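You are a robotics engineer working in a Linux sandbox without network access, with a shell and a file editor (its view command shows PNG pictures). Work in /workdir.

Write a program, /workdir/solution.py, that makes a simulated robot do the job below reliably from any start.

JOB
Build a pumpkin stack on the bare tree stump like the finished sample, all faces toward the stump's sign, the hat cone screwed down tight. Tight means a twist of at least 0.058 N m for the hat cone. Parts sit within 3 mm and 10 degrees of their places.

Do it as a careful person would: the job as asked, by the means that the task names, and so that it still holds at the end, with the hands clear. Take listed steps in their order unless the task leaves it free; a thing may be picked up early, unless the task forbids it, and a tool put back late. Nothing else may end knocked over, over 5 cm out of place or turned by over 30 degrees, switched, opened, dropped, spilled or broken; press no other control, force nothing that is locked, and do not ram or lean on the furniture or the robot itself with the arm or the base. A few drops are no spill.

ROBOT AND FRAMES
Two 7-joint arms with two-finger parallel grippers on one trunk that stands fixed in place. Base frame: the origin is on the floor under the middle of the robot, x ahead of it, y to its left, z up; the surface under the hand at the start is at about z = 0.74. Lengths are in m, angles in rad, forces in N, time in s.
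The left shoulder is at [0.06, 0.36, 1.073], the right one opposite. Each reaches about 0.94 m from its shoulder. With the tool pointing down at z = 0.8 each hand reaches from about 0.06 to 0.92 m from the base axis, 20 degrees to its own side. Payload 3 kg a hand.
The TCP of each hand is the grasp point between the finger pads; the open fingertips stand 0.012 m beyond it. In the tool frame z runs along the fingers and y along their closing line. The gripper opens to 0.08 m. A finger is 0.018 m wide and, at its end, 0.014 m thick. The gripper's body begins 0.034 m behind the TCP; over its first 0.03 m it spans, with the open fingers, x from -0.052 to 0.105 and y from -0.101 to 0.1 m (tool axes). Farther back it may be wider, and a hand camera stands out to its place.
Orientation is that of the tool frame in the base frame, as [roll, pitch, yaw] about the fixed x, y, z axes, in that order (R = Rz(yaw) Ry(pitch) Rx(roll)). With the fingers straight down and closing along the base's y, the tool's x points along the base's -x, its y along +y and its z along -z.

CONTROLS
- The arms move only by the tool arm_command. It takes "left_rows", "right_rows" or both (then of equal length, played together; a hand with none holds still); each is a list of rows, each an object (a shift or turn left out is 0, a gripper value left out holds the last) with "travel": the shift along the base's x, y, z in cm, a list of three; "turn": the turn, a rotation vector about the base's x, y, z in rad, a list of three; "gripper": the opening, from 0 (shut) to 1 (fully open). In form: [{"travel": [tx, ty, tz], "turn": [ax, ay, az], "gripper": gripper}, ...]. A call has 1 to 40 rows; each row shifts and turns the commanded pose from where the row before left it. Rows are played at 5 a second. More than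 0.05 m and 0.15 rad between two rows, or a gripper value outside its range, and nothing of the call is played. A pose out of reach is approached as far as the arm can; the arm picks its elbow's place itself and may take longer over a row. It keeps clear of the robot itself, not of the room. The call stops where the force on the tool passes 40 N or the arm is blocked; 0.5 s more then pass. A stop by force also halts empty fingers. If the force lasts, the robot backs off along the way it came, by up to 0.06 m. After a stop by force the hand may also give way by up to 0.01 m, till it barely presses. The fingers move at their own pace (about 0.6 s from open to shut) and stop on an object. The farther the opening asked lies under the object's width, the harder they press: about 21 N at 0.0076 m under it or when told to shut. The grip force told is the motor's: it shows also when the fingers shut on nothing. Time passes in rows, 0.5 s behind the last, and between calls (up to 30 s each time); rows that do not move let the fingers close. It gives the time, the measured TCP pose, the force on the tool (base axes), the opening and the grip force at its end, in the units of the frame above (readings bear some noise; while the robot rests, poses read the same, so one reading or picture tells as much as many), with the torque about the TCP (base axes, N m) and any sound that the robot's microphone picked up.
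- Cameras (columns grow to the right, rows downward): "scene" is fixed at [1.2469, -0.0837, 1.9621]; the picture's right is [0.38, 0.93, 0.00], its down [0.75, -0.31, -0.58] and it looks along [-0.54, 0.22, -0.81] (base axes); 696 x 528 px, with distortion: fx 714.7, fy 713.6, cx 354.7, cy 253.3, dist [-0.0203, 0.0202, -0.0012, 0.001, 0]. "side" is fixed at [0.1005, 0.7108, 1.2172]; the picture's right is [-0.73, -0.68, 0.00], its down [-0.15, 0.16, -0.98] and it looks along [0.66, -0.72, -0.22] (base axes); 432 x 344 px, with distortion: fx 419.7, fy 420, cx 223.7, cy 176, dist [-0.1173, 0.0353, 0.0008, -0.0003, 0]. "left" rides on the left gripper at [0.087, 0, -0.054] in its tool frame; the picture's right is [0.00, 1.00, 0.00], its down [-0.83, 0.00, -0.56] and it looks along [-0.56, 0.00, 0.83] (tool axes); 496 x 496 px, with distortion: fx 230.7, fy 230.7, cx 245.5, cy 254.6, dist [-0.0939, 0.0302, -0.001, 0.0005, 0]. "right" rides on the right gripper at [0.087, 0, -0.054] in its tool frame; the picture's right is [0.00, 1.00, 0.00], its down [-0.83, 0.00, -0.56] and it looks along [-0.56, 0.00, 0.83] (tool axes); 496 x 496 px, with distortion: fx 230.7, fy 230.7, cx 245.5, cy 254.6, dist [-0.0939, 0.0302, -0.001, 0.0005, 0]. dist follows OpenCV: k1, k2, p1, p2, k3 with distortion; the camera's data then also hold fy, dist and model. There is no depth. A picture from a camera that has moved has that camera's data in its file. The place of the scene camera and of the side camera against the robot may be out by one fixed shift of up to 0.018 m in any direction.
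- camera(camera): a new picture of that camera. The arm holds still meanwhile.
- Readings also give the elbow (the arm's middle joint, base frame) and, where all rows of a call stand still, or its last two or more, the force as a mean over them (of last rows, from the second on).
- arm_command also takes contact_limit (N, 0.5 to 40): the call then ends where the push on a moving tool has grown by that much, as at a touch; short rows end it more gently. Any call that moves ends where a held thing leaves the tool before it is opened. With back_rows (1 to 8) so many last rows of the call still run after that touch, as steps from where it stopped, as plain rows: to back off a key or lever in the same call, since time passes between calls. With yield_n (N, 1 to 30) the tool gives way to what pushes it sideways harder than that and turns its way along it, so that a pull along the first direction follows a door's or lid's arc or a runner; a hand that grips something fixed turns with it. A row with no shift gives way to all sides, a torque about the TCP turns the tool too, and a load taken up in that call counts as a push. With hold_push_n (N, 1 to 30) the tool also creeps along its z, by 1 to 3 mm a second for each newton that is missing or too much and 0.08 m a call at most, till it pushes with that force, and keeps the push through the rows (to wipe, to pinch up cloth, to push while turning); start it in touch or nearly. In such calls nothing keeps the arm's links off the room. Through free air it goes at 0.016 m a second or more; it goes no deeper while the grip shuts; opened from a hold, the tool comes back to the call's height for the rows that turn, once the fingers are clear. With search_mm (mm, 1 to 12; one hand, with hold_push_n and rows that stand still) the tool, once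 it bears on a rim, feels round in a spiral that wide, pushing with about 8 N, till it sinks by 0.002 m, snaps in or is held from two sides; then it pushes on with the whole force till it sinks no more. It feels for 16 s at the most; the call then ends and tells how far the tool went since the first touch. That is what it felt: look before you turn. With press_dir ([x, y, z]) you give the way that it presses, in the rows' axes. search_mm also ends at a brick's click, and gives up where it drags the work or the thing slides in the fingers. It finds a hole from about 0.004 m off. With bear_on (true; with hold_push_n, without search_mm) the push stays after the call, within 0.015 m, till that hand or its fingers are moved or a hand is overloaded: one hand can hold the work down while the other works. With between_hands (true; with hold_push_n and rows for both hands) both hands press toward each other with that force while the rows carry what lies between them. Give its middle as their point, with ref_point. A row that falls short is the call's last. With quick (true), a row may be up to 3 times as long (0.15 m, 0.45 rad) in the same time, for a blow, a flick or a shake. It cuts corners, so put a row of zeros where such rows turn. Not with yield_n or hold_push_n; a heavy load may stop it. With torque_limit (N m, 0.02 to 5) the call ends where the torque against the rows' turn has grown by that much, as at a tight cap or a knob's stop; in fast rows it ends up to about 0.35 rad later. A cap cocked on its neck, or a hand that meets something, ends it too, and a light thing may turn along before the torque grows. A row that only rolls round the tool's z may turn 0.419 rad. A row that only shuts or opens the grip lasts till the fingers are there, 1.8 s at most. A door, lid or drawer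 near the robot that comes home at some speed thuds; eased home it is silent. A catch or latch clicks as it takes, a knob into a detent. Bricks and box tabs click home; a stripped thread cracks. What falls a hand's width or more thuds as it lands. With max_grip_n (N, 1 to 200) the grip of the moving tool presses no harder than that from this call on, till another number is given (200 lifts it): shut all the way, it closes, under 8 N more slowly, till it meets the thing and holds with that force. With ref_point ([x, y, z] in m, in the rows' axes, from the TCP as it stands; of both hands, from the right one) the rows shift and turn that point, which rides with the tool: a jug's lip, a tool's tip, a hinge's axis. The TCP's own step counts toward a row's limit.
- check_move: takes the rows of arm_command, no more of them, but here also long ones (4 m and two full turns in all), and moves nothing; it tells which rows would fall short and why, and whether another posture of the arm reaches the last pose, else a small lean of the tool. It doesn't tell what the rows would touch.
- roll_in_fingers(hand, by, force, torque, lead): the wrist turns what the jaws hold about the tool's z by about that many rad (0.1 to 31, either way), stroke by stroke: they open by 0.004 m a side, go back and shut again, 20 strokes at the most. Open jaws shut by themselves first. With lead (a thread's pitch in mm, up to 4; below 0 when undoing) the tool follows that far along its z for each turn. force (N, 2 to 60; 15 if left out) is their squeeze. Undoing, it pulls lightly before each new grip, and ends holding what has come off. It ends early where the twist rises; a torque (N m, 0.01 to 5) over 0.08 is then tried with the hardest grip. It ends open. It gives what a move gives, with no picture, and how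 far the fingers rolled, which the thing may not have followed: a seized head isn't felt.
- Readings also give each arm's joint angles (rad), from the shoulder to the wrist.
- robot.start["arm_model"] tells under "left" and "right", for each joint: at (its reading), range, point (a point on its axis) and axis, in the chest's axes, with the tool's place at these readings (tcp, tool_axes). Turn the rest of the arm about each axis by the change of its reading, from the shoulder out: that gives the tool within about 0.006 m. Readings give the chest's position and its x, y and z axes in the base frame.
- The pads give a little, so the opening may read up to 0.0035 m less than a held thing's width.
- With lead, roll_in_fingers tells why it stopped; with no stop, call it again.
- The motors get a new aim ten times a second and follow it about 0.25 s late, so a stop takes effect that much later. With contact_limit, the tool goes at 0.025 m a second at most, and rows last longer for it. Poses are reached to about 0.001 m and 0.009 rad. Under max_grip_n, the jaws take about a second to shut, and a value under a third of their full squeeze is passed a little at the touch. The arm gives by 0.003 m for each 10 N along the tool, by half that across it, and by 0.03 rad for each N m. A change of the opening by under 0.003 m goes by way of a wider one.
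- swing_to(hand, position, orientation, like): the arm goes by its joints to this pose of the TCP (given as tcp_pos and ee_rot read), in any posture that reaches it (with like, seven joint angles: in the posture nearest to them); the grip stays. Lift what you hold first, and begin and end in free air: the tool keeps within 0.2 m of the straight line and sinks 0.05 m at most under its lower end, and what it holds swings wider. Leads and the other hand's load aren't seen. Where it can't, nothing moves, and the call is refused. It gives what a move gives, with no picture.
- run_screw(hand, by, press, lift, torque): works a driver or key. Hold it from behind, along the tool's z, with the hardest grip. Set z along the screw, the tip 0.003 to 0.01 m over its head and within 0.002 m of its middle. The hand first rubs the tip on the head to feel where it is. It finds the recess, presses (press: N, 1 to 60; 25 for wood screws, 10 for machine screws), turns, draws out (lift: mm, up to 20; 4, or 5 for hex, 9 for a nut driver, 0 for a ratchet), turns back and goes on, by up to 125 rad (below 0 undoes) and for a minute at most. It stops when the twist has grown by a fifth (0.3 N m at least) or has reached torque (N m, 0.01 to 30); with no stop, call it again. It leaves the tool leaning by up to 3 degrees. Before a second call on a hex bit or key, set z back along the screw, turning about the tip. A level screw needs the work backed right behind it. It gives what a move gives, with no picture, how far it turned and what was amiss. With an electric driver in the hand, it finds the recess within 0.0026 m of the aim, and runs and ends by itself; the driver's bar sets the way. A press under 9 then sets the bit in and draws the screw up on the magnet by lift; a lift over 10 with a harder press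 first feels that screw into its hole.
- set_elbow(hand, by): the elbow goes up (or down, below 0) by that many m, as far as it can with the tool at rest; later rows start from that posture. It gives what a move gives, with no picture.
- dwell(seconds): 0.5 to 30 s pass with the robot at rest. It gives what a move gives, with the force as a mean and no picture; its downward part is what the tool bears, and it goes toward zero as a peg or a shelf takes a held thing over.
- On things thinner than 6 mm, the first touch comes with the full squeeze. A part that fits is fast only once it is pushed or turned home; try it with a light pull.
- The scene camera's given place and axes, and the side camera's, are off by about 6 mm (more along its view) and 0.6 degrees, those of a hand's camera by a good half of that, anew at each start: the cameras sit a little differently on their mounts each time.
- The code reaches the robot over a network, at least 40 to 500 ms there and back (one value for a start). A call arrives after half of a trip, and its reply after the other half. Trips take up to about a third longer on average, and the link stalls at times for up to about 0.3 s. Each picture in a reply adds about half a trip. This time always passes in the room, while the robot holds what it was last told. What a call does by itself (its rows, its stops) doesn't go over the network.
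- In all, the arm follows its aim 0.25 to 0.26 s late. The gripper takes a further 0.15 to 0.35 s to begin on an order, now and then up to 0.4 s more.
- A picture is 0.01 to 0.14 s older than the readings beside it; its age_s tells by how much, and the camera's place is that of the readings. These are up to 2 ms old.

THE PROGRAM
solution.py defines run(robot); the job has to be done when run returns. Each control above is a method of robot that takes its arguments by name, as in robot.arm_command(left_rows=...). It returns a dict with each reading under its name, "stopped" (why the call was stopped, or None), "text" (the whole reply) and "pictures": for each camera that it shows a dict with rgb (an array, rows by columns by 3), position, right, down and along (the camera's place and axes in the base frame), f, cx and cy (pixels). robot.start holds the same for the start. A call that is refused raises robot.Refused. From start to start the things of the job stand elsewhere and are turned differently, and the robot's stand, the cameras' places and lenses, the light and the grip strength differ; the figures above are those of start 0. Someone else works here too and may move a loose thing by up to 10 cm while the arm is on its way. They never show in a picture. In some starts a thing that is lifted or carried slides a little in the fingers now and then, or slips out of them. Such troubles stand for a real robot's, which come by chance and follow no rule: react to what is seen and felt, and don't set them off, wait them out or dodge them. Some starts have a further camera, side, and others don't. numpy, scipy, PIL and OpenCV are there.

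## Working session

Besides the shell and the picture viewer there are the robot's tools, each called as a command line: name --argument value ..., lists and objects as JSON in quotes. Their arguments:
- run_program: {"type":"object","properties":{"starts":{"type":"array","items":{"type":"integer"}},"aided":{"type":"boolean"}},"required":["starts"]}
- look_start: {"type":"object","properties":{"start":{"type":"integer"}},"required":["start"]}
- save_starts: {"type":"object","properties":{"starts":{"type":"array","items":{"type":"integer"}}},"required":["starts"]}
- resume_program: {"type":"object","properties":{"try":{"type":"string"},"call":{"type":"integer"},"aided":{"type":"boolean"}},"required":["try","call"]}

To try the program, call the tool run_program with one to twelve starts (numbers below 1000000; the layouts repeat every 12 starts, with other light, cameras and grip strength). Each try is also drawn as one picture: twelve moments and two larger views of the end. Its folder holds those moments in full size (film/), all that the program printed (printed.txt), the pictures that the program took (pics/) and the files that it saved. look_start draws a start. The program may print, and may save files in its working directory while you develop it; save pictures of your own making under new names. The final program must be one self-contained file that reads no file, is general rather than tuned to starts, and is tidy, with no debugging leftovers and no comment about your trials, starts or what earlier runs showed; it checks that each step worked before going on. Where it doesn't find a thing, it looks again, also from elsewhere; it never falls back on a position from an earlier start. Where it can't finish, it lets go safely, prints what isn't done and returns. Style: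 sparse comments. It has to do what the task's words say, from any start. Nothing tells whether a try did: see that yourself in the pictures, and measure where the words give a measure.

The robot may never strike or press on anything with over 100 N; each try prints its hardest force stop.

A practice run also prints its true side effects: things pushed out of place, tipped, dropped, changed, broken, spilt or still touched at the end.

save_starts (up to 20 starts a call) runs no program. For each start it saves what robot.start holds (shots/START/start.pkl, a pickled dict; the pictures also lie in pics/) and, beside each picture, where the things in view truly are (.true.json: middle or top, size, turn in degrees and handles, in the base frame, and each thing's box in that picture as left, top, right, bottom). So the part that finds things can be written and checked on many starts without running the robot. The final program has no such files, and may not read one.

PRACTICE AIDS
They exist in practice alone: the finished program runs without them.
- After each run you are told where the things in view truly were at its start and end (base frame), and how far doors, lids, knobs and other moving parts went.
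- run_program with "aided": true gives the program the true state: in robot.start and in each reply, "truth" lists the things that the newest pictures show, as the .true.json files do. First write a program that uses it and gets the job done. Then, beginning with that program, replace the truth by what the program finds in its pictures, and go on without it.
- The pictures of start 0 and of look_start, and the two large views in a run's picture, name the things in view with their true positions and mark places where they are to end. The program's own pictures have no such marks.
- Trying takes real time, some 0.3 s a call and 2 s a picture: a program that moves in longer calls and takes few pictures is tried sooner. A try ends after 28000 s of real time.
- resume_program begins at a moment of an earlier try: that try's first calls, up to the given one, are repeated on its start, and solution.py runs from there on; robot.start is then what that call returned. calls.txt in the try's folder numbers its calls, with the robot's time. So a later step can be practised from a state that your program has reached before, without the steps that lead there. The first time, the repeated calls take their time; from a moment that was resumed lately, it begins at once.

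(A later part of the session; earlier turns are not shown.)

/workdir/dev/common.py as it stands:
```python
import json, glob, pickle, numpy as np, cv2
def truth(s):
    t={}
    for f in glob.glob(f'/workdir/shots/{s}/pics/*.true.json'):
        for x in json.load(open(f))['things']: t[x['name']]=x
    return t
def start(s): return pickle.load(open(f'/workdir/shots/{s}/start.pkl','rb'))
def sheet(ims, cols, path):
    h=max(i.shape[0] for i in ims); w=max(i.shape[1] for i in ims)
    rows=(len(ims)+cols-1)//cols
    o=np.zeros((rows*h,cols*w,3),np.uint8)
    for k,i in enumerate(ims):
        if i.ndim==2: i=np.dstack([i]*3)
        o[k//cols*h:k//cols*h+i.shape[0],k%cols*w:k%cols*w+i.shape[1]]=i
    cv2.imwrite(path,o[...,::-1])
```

View /workdir/dev/a.png

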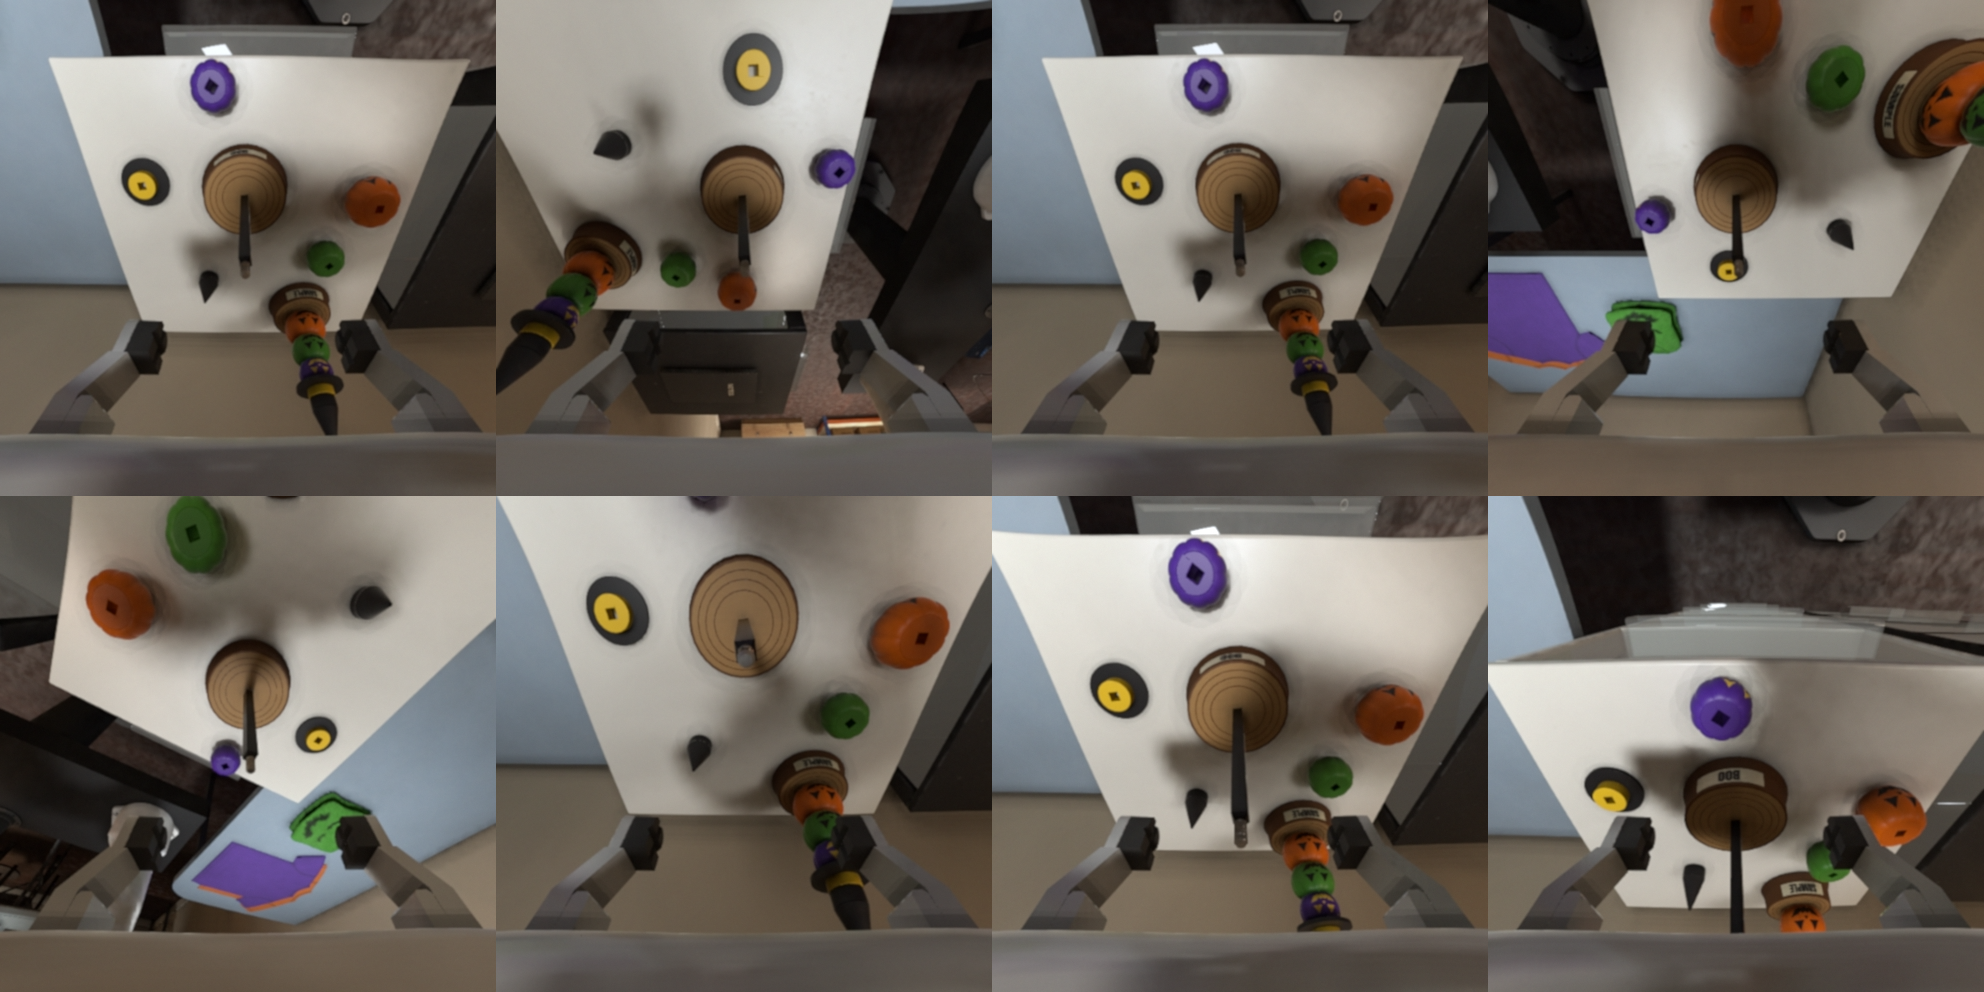

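View /workdir/dev/b.png

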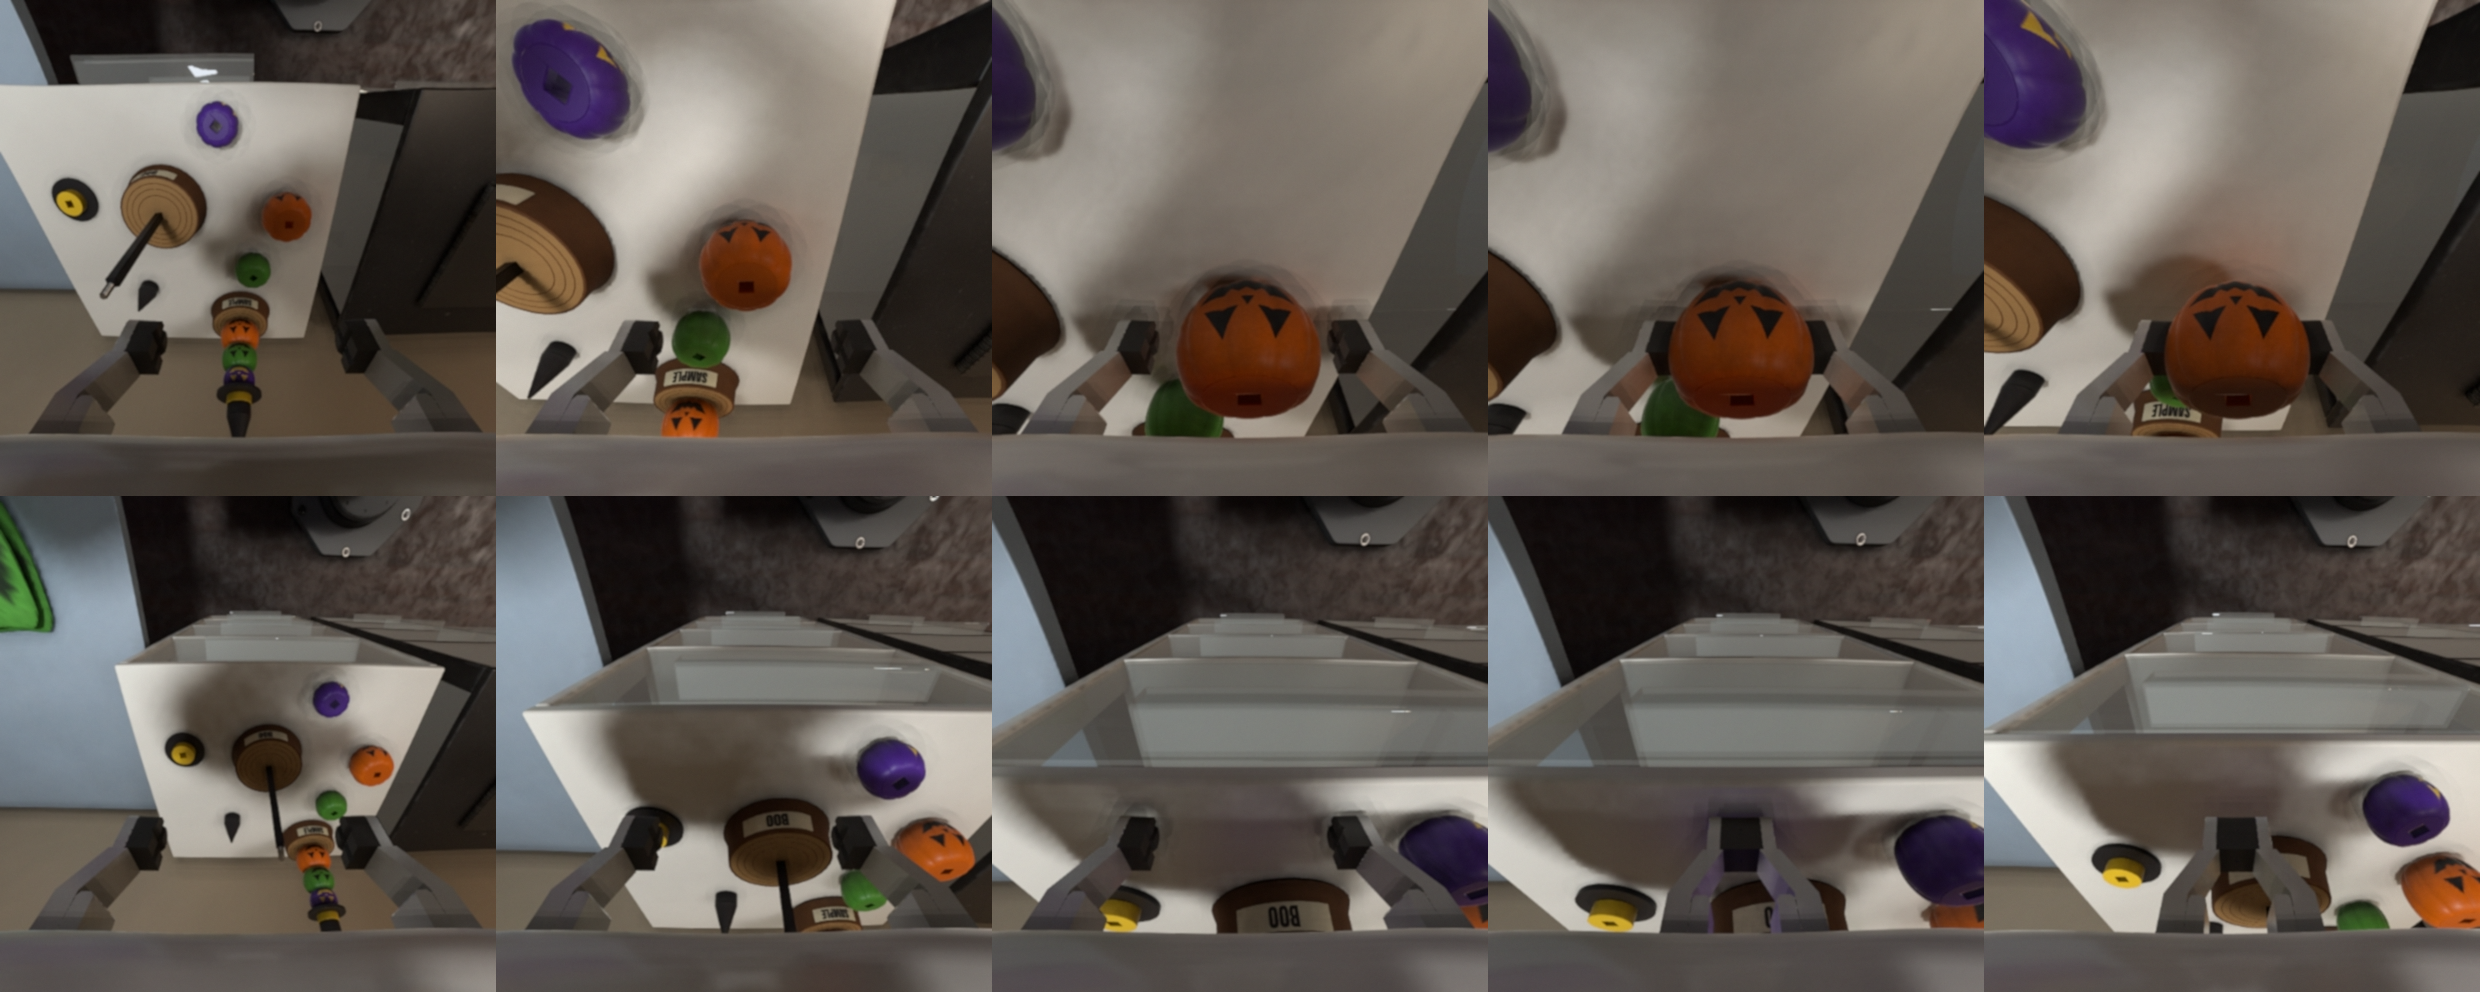

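View /workdir/dev/c.png

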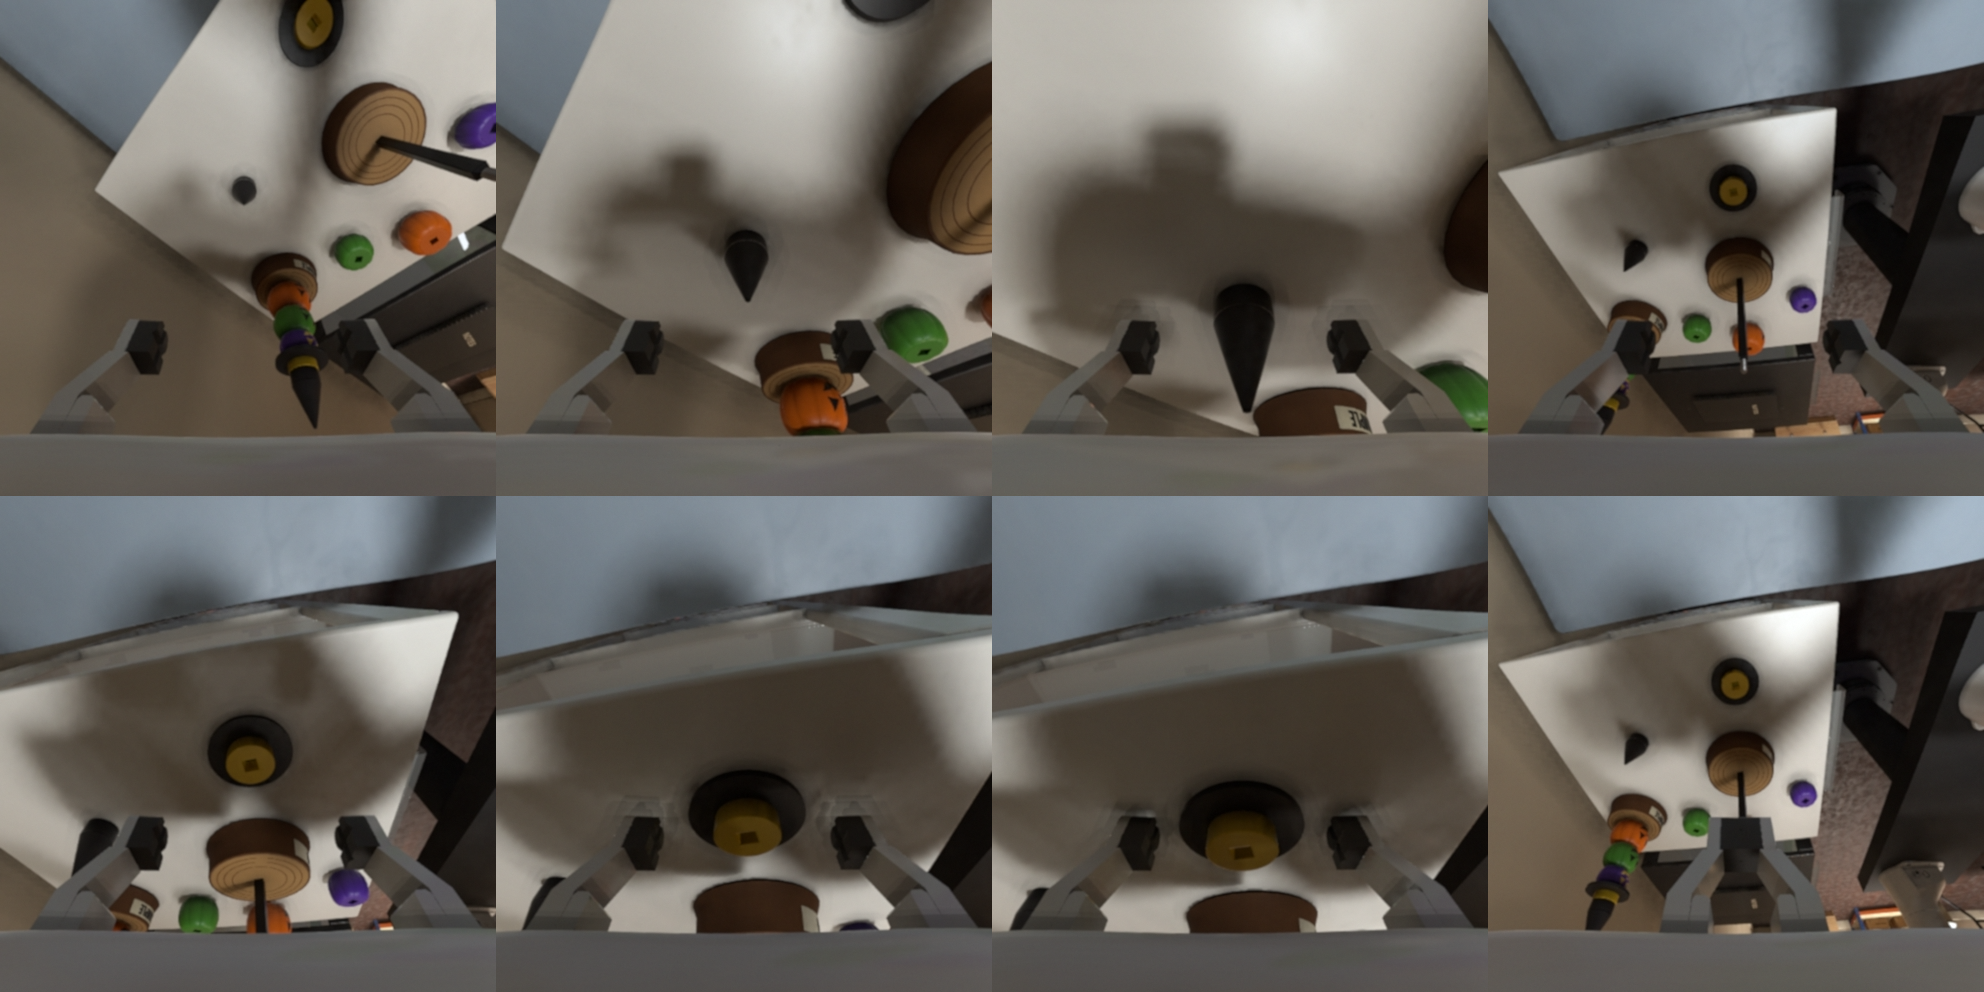

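```bash
cd /workdir/dev; python -c "
from common import *
L=pickle.load(open('../runs/002_start3/log.pkl','rb'))
ims=[r['pictures']['right']['rgb'] for t,r in L]
def z(i,x,y,r,g=0.55):
    im=cv2.getRectSubPix(ims[i],(2*r,2*r),(x,y)); im=cv2.resize(im,(500,500),interpolation=cv2.INTER_CUBIC)
    return (255*(im/255.)**g).astype(np.uint8)
sheet([z(6,248,325,35),z(5,250,145,30),z(8,115,285,30),z(20,253,345,75),z(24,250,330,70),z(11,253,350,80),z(19,250,265,45),z(0,318,370,65),z(18,460,170,40),z(9,250,262,55),z(7,235,212,40),z(15,290,410,70)],4,'a.png')
"
```

```text
(no output)
```

View /workdir/dev/a.png

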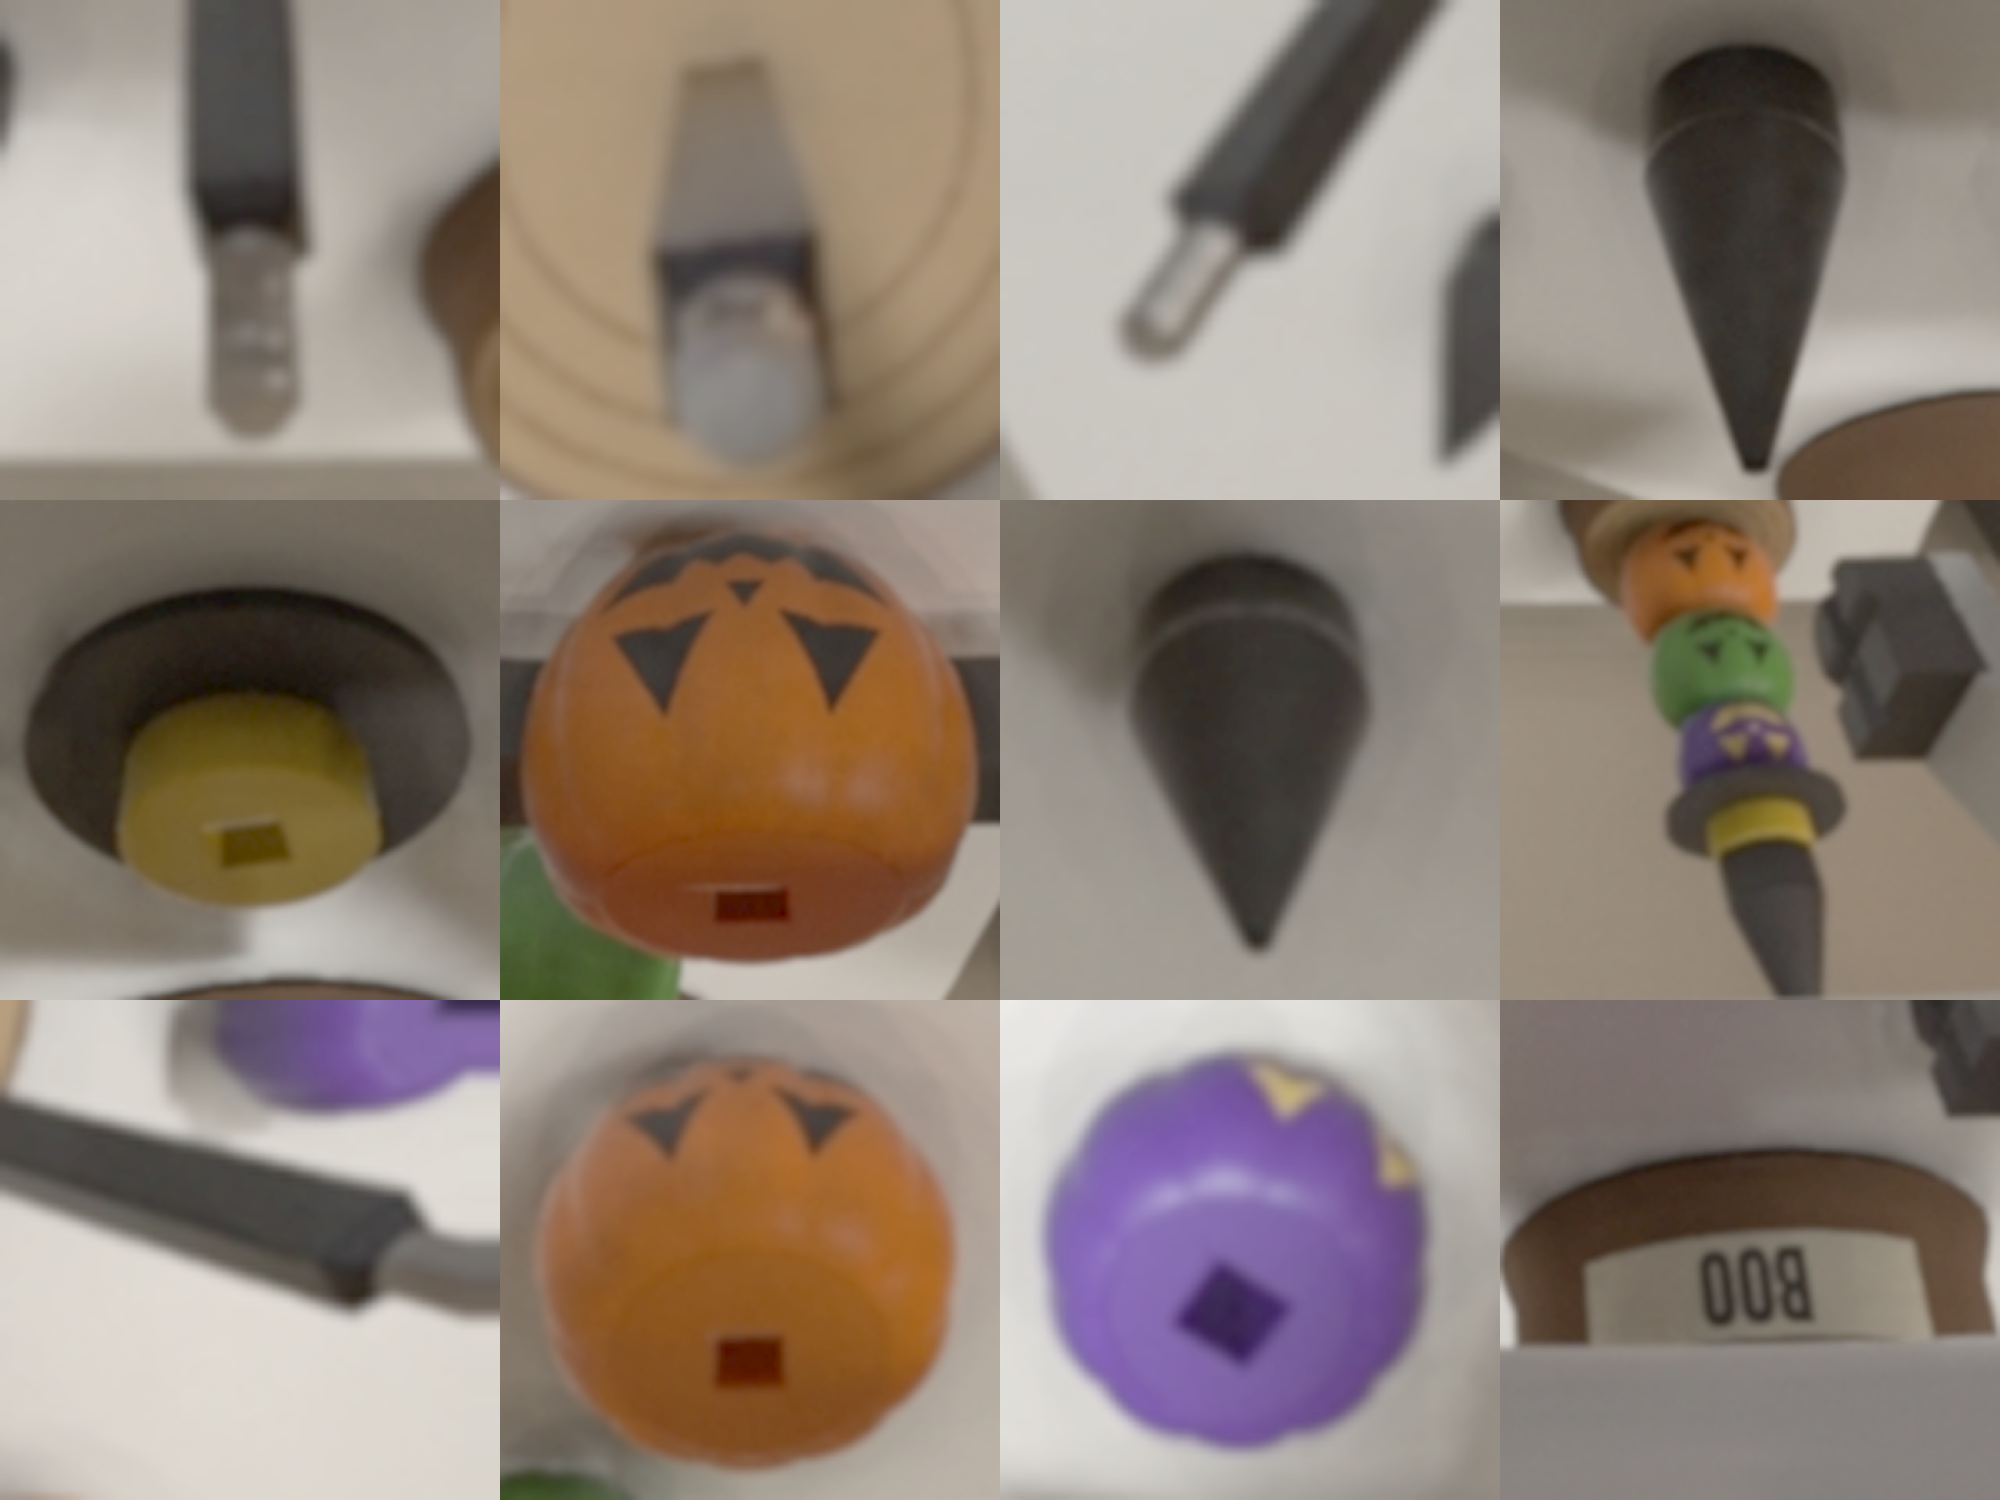

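View /workdir/runs/002_start3/film.png

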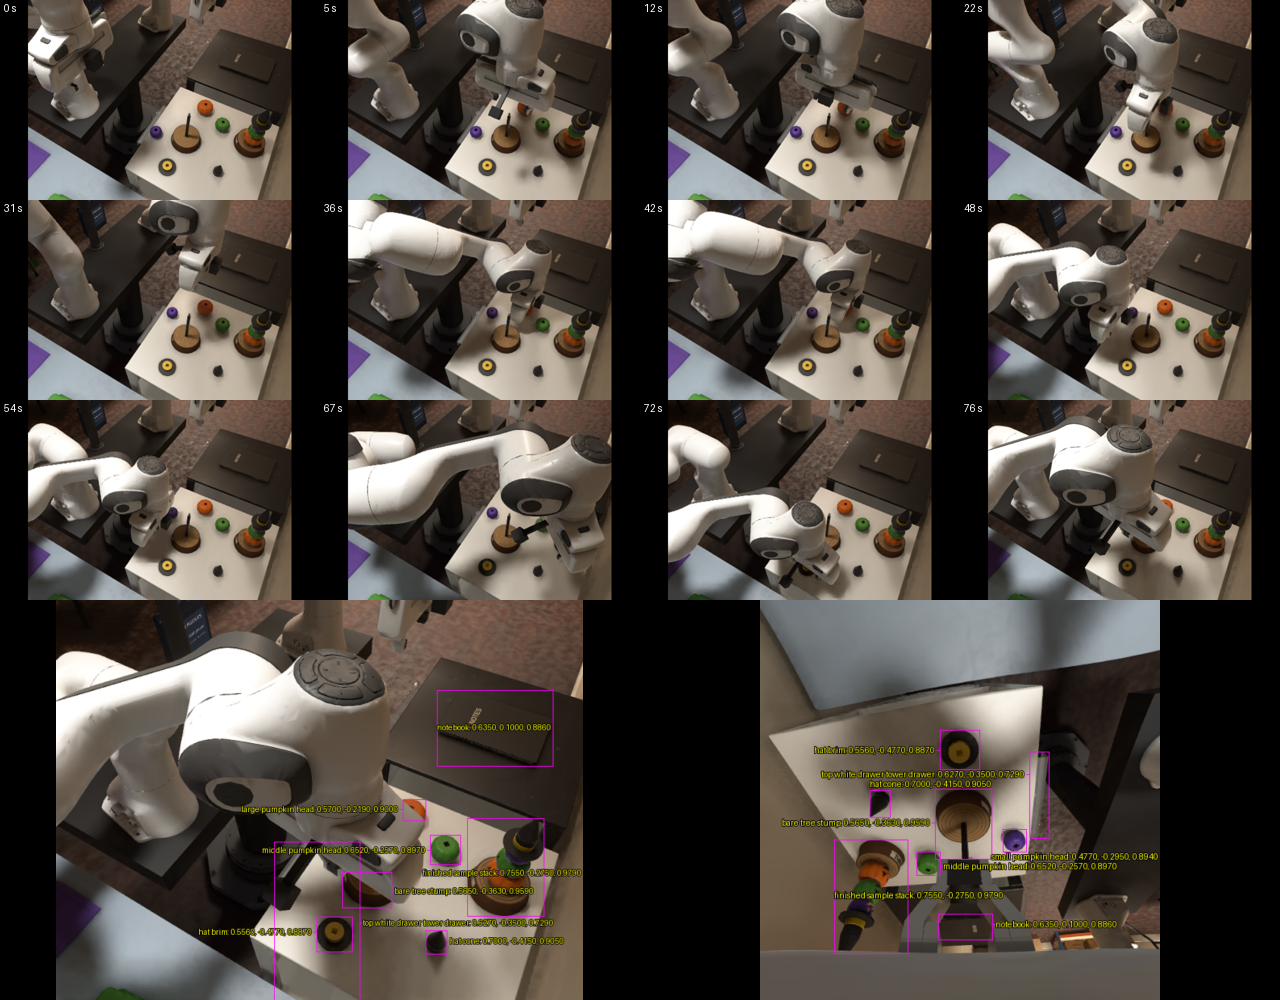

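```bash
cd /workdir; cat > dev/head.py <<'E'
import numpy as np, pickle
from scipy.spatial.transform import Rotation as Rot
def ori(az,tilt=0):
    return Rot.from_euler('z',az)*Rot.from_euler('y',-tilt)*Rot.from_euler('x',np.pi)
def wrap(a): return (a+np.pi)%(2*np.pi)-np.pi
class A:
    def __init__(s,robot,H):
        s.r=robot; s.H=H; s.S=robot.start; s.T={}; s.log=[]
        if H+'_tcp_pos' not in s.S: s.S=robot.dwell(seconds=0.5)
        s.sync(); s.tr(robot.start)
    def tr(s,r):
        for t in r.get('truth') or []: s.T[t['name']]=t
    def pose(s): return np.array(s.S[s.H+'_tcp_pos']),Rot.from_euler('xyz',s.S[s.H+'_ee_rot'])
    def sync(s): s.p,s.R=s.pose()
    def show(s,tag=''):
        S=s.S;H=s.H;p,R=s.pose(); s.tr(S)
        extra=[l for l in S['text'].split('\n') if not l.startswith(('left','right','chest','clock'))]
        print(tag,S['clock'],p,'err',np.round((p-s.p)*1e3,1),np.round((R*s.R.inv()).as_rotvec()*1e3),'F',S.get(H+'_mean force',S[H+'_force']),S[H+'_moment'],'w',S[H+'_width'],S[H+'_grasp_force'],'q',np.round(S[H+'_joint angles'],2).tolist(),extra)
    def rows(s,rows,tag='',**k):
        s.S=s.r.arm_command(**{s.H+'_rows':rows},**k); s.show(tag)
        if s.S['stopped']: s.sync()
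    def go(s,p,R=None,g=None,step=0.04,still=0,**k):
        R=s.R if R is None else R
        d=np.array(p)-s.p; w=(R*s.R.inv()).as_rotvec()
        n=int(max(1,np.ceil(np.linalg.norm(d)/step),np.ceil(np.linalg.norm(w)/0.14)))
        rows=[dict(travel=list(d/n*100),turn=list(w/n)) for _ in range(n)]+[dict(travel=[0,0,0])]*still
        if g is not None: rows[0]['gripper']=g
        s.p=np.array(p,float); s.R=R
        s.rows(rows,'go',**k)
    def exact(s,p,R,n=2):
        s.go(p,R)
        for i in range(n):
            q,Q=s.pose(); s.go(s.p+np.array(p)-q,R*Q.inv()*s.R)
            print('    resid',np.round((s.pose()[0]-p)*1e3,1),np.round((s.pose()[1]*R.inv()).as_rotvec()*1e3))
    def grip(s,g,**k): s.rows([dict(gripper=g)],'grip',**k)
    def pic(s,tag,cam=None):
        r=s.r.camera(camera=cam or s.H); s.tr(r); s.log.append((tag,r,s.S))
    def t(s,n):
        s.tr(s.r.check_move(**{s.H+'_rows':[dict(travel=[0,0,0])]}))
        x=s.T[n]; print('   TRUE',n,x['centre'],x['yaw'],x['tilt'],x['foot_top_z']); return np.array(x['centre']),np.radians(x['yaw'])
E
cat dev/head.py > solution.py; cat >> solution.py <<'E'
def run(robot):
    a=A(robot,'right'); b=A(robot,'left')
    b.go([0.35,0.3,1.25])
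    a.go([0.55,-0.35,1.12],ori(np.pi)); a.pic('over')
    for n,h,gz in (('large pumpkin head',.04,.022),('middle pumpkin head',.034,.02),('small pumpkin head',.029,.018),('hat brim',.014,.017)):
        st,sy=a.t('bare tree stump')
        c,y=a.t(n)
        d=wrap(sy-y)
        if n=='hat brim': d=wrap(4*d)/4
        az={'large pumpkin head':np.pi*1.3,'middle pumpkin head':np.pi*0.75,'small pumpkin head':np.pi*0.8,'hat brim':np.pi*1.48}[n]
        a.go([c[0],c[1],1.12],ori(np.pi));a.go(a.p,ori(az))
        a.go([c[0],c[1],1.1]); a.pic(n)
        c,y=a.t(n)
        d=wrap(sy-y)
        if n=='hat brim': d=wrap(4*d)/4
        a.go([c[0],c[1],1.1]); a.go([c[0],c[1],0.96]); a.pic(n)
        a.exact([c[0],c[1],0.88+gz],ori(az)); a.pic(n)
        a.grip(0); a.pic(n)
        a.go([c[0],c[1],1.12])
        a.go([st[0],st[1],1.12],ori(az+d))
        a.exact([st[0],st[1],1.038+gz+0.004],ori(az+d)); a.pic(n)
        c,y=a.t(n)
        a.go(a.p+np.r_[(st-c)[:2],0]); a.t(n)
        a.go([a.p[0],a.p[1],1.00],step=0.003,contact_limit=3); a.pic(n); a.t(n)
        if a.pose()[0][2]>1.02:
            a.rows([dict(travel=[0,0,0])]*3,'search',hold_push_n=4,search_mm=3); a.sync(); a.pic(n); a.t(n)
        a.go(a.p+[0,0,0.002])
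        a.grip(1); a.t(n)
        a.go([st[0],st[1],1.12]); a.pic(n); a.t(n)
    n='hat cone'
    c,y=a.t(n); az=np.pi*1.1
    a.go([c[0],c[1],1.12],ori(az)); a.pic(n); c,y=a.t(n)
    a.go([c[0],c[1],0.96]); a.pic(n)
    a.exact([c[0],c[1],0.899],ori(az)); a.pic(n); a.grip(0); a.pic(n)
    a.go([c[0],c[1],1.12]); st,sy=a.t('bare tree stump')
    a.go([st[0],st[1],1.12])
    a.exact([st[0],st[1],1.038+0.019+0.004],ori(az)); a.pic(n); c,y=a.t(n)
    a.go(a.p+np.r_[(st-c)[:2],0]); a.t(n)
    a.go([a.p[0],a.p[1],1.04],step=0.001,contact_limit=2); a.pic(n); a.t(n)
    for i in range(6):
        a.S=robot.roll_in_fingers(hand='right',by=6.28,force=20,torque=0.075,lead=1.5); a.show('roll'); a.t(n); a.t('bare tree stump')
    a.sync(); a.grip(1); a.go(a.p+[0,0,0.08]); a.pic('end')
    pickle.dump(a.log,open('log.pkl','wb'))
E
```

```text
(no output)
```

run_program --starts '[3]' --aided true

```text
start 3: the program ran to its end; ended at 328 s after 191 calls; force stops 0; side effects: none; picture: runs/003_start3/film.png
truly, at the start (base frame, m): bare tree stump middle [0.565, -0.363, 0.959], turned -82.0 degrees; large pumpkin head middle [0.572, -0.22, 0.9], turned -88.0 degrees; middle pumpkin head middle [0.652, -0.257, 0.897], turned 139.0 degrees; small pumpkin head middle [0.466, -0.392, 0.894], turned -125.0 degrees; hat brim middle [0.556, -0.477, 0.887], turned -175.0 degrees; hat cone middle [0.7, -0.415, 0.905], turned -19.0 degrees; notebook middle [0.635, 0.1, 0.886], turned 90.0 degrees; finished sample stack middle [0.755, -0.275, 0.979], turned -90.0 degrees
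truly, at the end (base frame, m): bare tree stump middle [0.565, -0.363, 0.959], turned -83.0 degrees; large pumpkin head middle [0.565, -0.363, 0.93], turned -83.0 degrees; middle pumpkin head middle [0.565, -0.363, 0.967], turned -83.0 degrees; small pumpkin head middle [0.565, -0.363, 0.998], turned -83.0 degrees; hat brim middle [0.565, -0.363, 1.02], turned -174.0 degrees; hat cone middle [0.565, -0.363, 1.052], turned -146.0 degrees; finished sample stack middle [0.755, -0.275, 0.979], turned -90.0 degrees; top white drawer tower drawer middle [0.627, -0.35, 0.729], slid to 0.0 (shut 0.0, open 0.304)
truly, parts that move: top white drawer tower drawer slides from 0 (shut) to 304 (open) mm: 0 at the start, 0 to 0 on the way, 0 at the end; top drawer slides from 0 (shut) to 304 (open) mm: 0 at the start, 0 to 0 on the way, 0 at the end; second white drawer tower drawer slides from 0 (shut) to 304 (open) mm: 0 at the start, 0 to 0 on the way, 0 at the end
  5.   1. -13.] F [0.14, -0.02, 0.21] [0.0, 0.02, 0.02] w 0.0427 0.0 q [-0.02, -0.11, 0.01, 2.24, 0.01, 1.02, -0.32] ['fingers rolled: 6.283', 'strokes: 4']
   TRUE hat cone [0.565, -0.363, 1.055] -20.0 0 [1.03, 1.08]
   TRUE bare tree stump [0.565, -0.363, 0.959] -83.0 0 [0.88, 1.038]
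roll 223.5 [ 0.565  -0.3634  1.054 ] err [-0.5  0.1 -2. ] [ 14.   3. -12.] F [0.02, -0.24, -0.9] [0.0, -0.01, -0.01] w 0.0427 0.0 q [-0.01, -0.1, -0.0, 2.23, 0.02, 1.02, -0.32] ['fingers rolled: 6.283', 'strokes: 4']
   TRUE hat cone [0.565, -0.363, 1.054] -20.0 0 [1.029, 1.079]
   TRUE bare tree stump [0.565, -0.363, 0.959] -83.0 0 [0.88, 1.038]
roll 253.9 [ 0.5647 -0.3632  1.054 ] err [-0.8  0.3 -2. ] [ 18.  -2. -12.] F [-0.08, -0.17, 0.73] [0.0, 0.02, 0.03] w 0.0422 0.0 q [0.0, -0.11, -0.02, 2.24, 0.02, 1.01, -0.32] ['fingers rolled: 6.283', 'strokes: 4']
   TRUE hat cone [0.565, -0.363, 1.053] -20.0 0 [1.028, 1.078]
   TRUE bare tree stump [0.565, -0.363, 0.959] -83.0 0 [0.88, 1.038]
roll 285.0 [ 0.5647 -0.363   1.0544] err [-0.8  0.5 -1.6] [13. -6. -7.] F [0.13, 0.1, -0.18] [-0.01, -0.01, 0.0] w 0.0422 0.1 q [0.01, -0.11, -0.02, 2.24, 0.02, 1.0, -0.33] ['fingers rolled: 6.283', 'strokes: 4']
   TRUE hat cone [0.565, -0.363, 1.052] -21.0 0 [1.027, 1.077]
   TRUE bare tree stump [0.565, -0.363, 0.959] -83.0 0 [0.88, 1.038]
roll 310.9 [ 0.5646 -0.3631  1.0578] err [-0.9  0.4  1.8] [  9. -21. 857.] F [0.01, -0.01, 0.1] [-0.01, -0.05, 0.02] w 0.0408 0.0 q [0.05, -0.12, -0.06, 2.24, 0.01, 1.01, -1.18] ['fingers rolled: 2.286', 'strokes: 4', 'stopped: the twist at the wrist rose to the torque asked for']
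   TRUE hat cone [0.565, -0.363, 1.052] -140.0 0 [1.027, 1.077]
   TRUE bare tree stump [0.565, -0.363, 0.959] -83.0 0 [0.88, 1.038]
roll 324.2 [ 0.5648 -0.3626  1.0588] err [-0.7  0.9  2.8] [  6. -23. 750.] F [-0.11, 0.05, 0.85] [-0.04, 0.0, 0.02] w 0.0371 0.1 q [0.04, -0.12, -0.05, 2.24, 0.01, 1.0, -1.08] ['fingers rolled: 0.035', 'strokes: 2', 'stopped: the twist at the wrist rose to the torque asked for']
   TRUE hat cone [0.565, -0.363, 1.052] -146.0 0 [1.027, 1.077]
   TRUE bare tree stump [0.565, -0.363, 0.959] -83.0 0 [0.88, 1.038]
grip 326.2 [ 0.5648 -0.3626  1.0587] err [ 0.   0.  -0.1] [0. 0. 0.] F [0.21, 0.07, 0.37] [-0.01, 0.03, -0.01] w 0.0796 0.1 q [0.04, -0.12, -0.05, 2.24, 0.01, 1.0, -1.08] []
go 327.4 [ 0.5634 -0.3625  1.1397] err [-1.4  0.1  0.9] [0. 0. 0.] F [-0.6, 0.3, -0.2] [-0.02, 0.04, 0.02] w 0.0796 0.1 q [0.04, -0.18, -0.05, 2.1, 0.0, 1.21, -1.07] []
```

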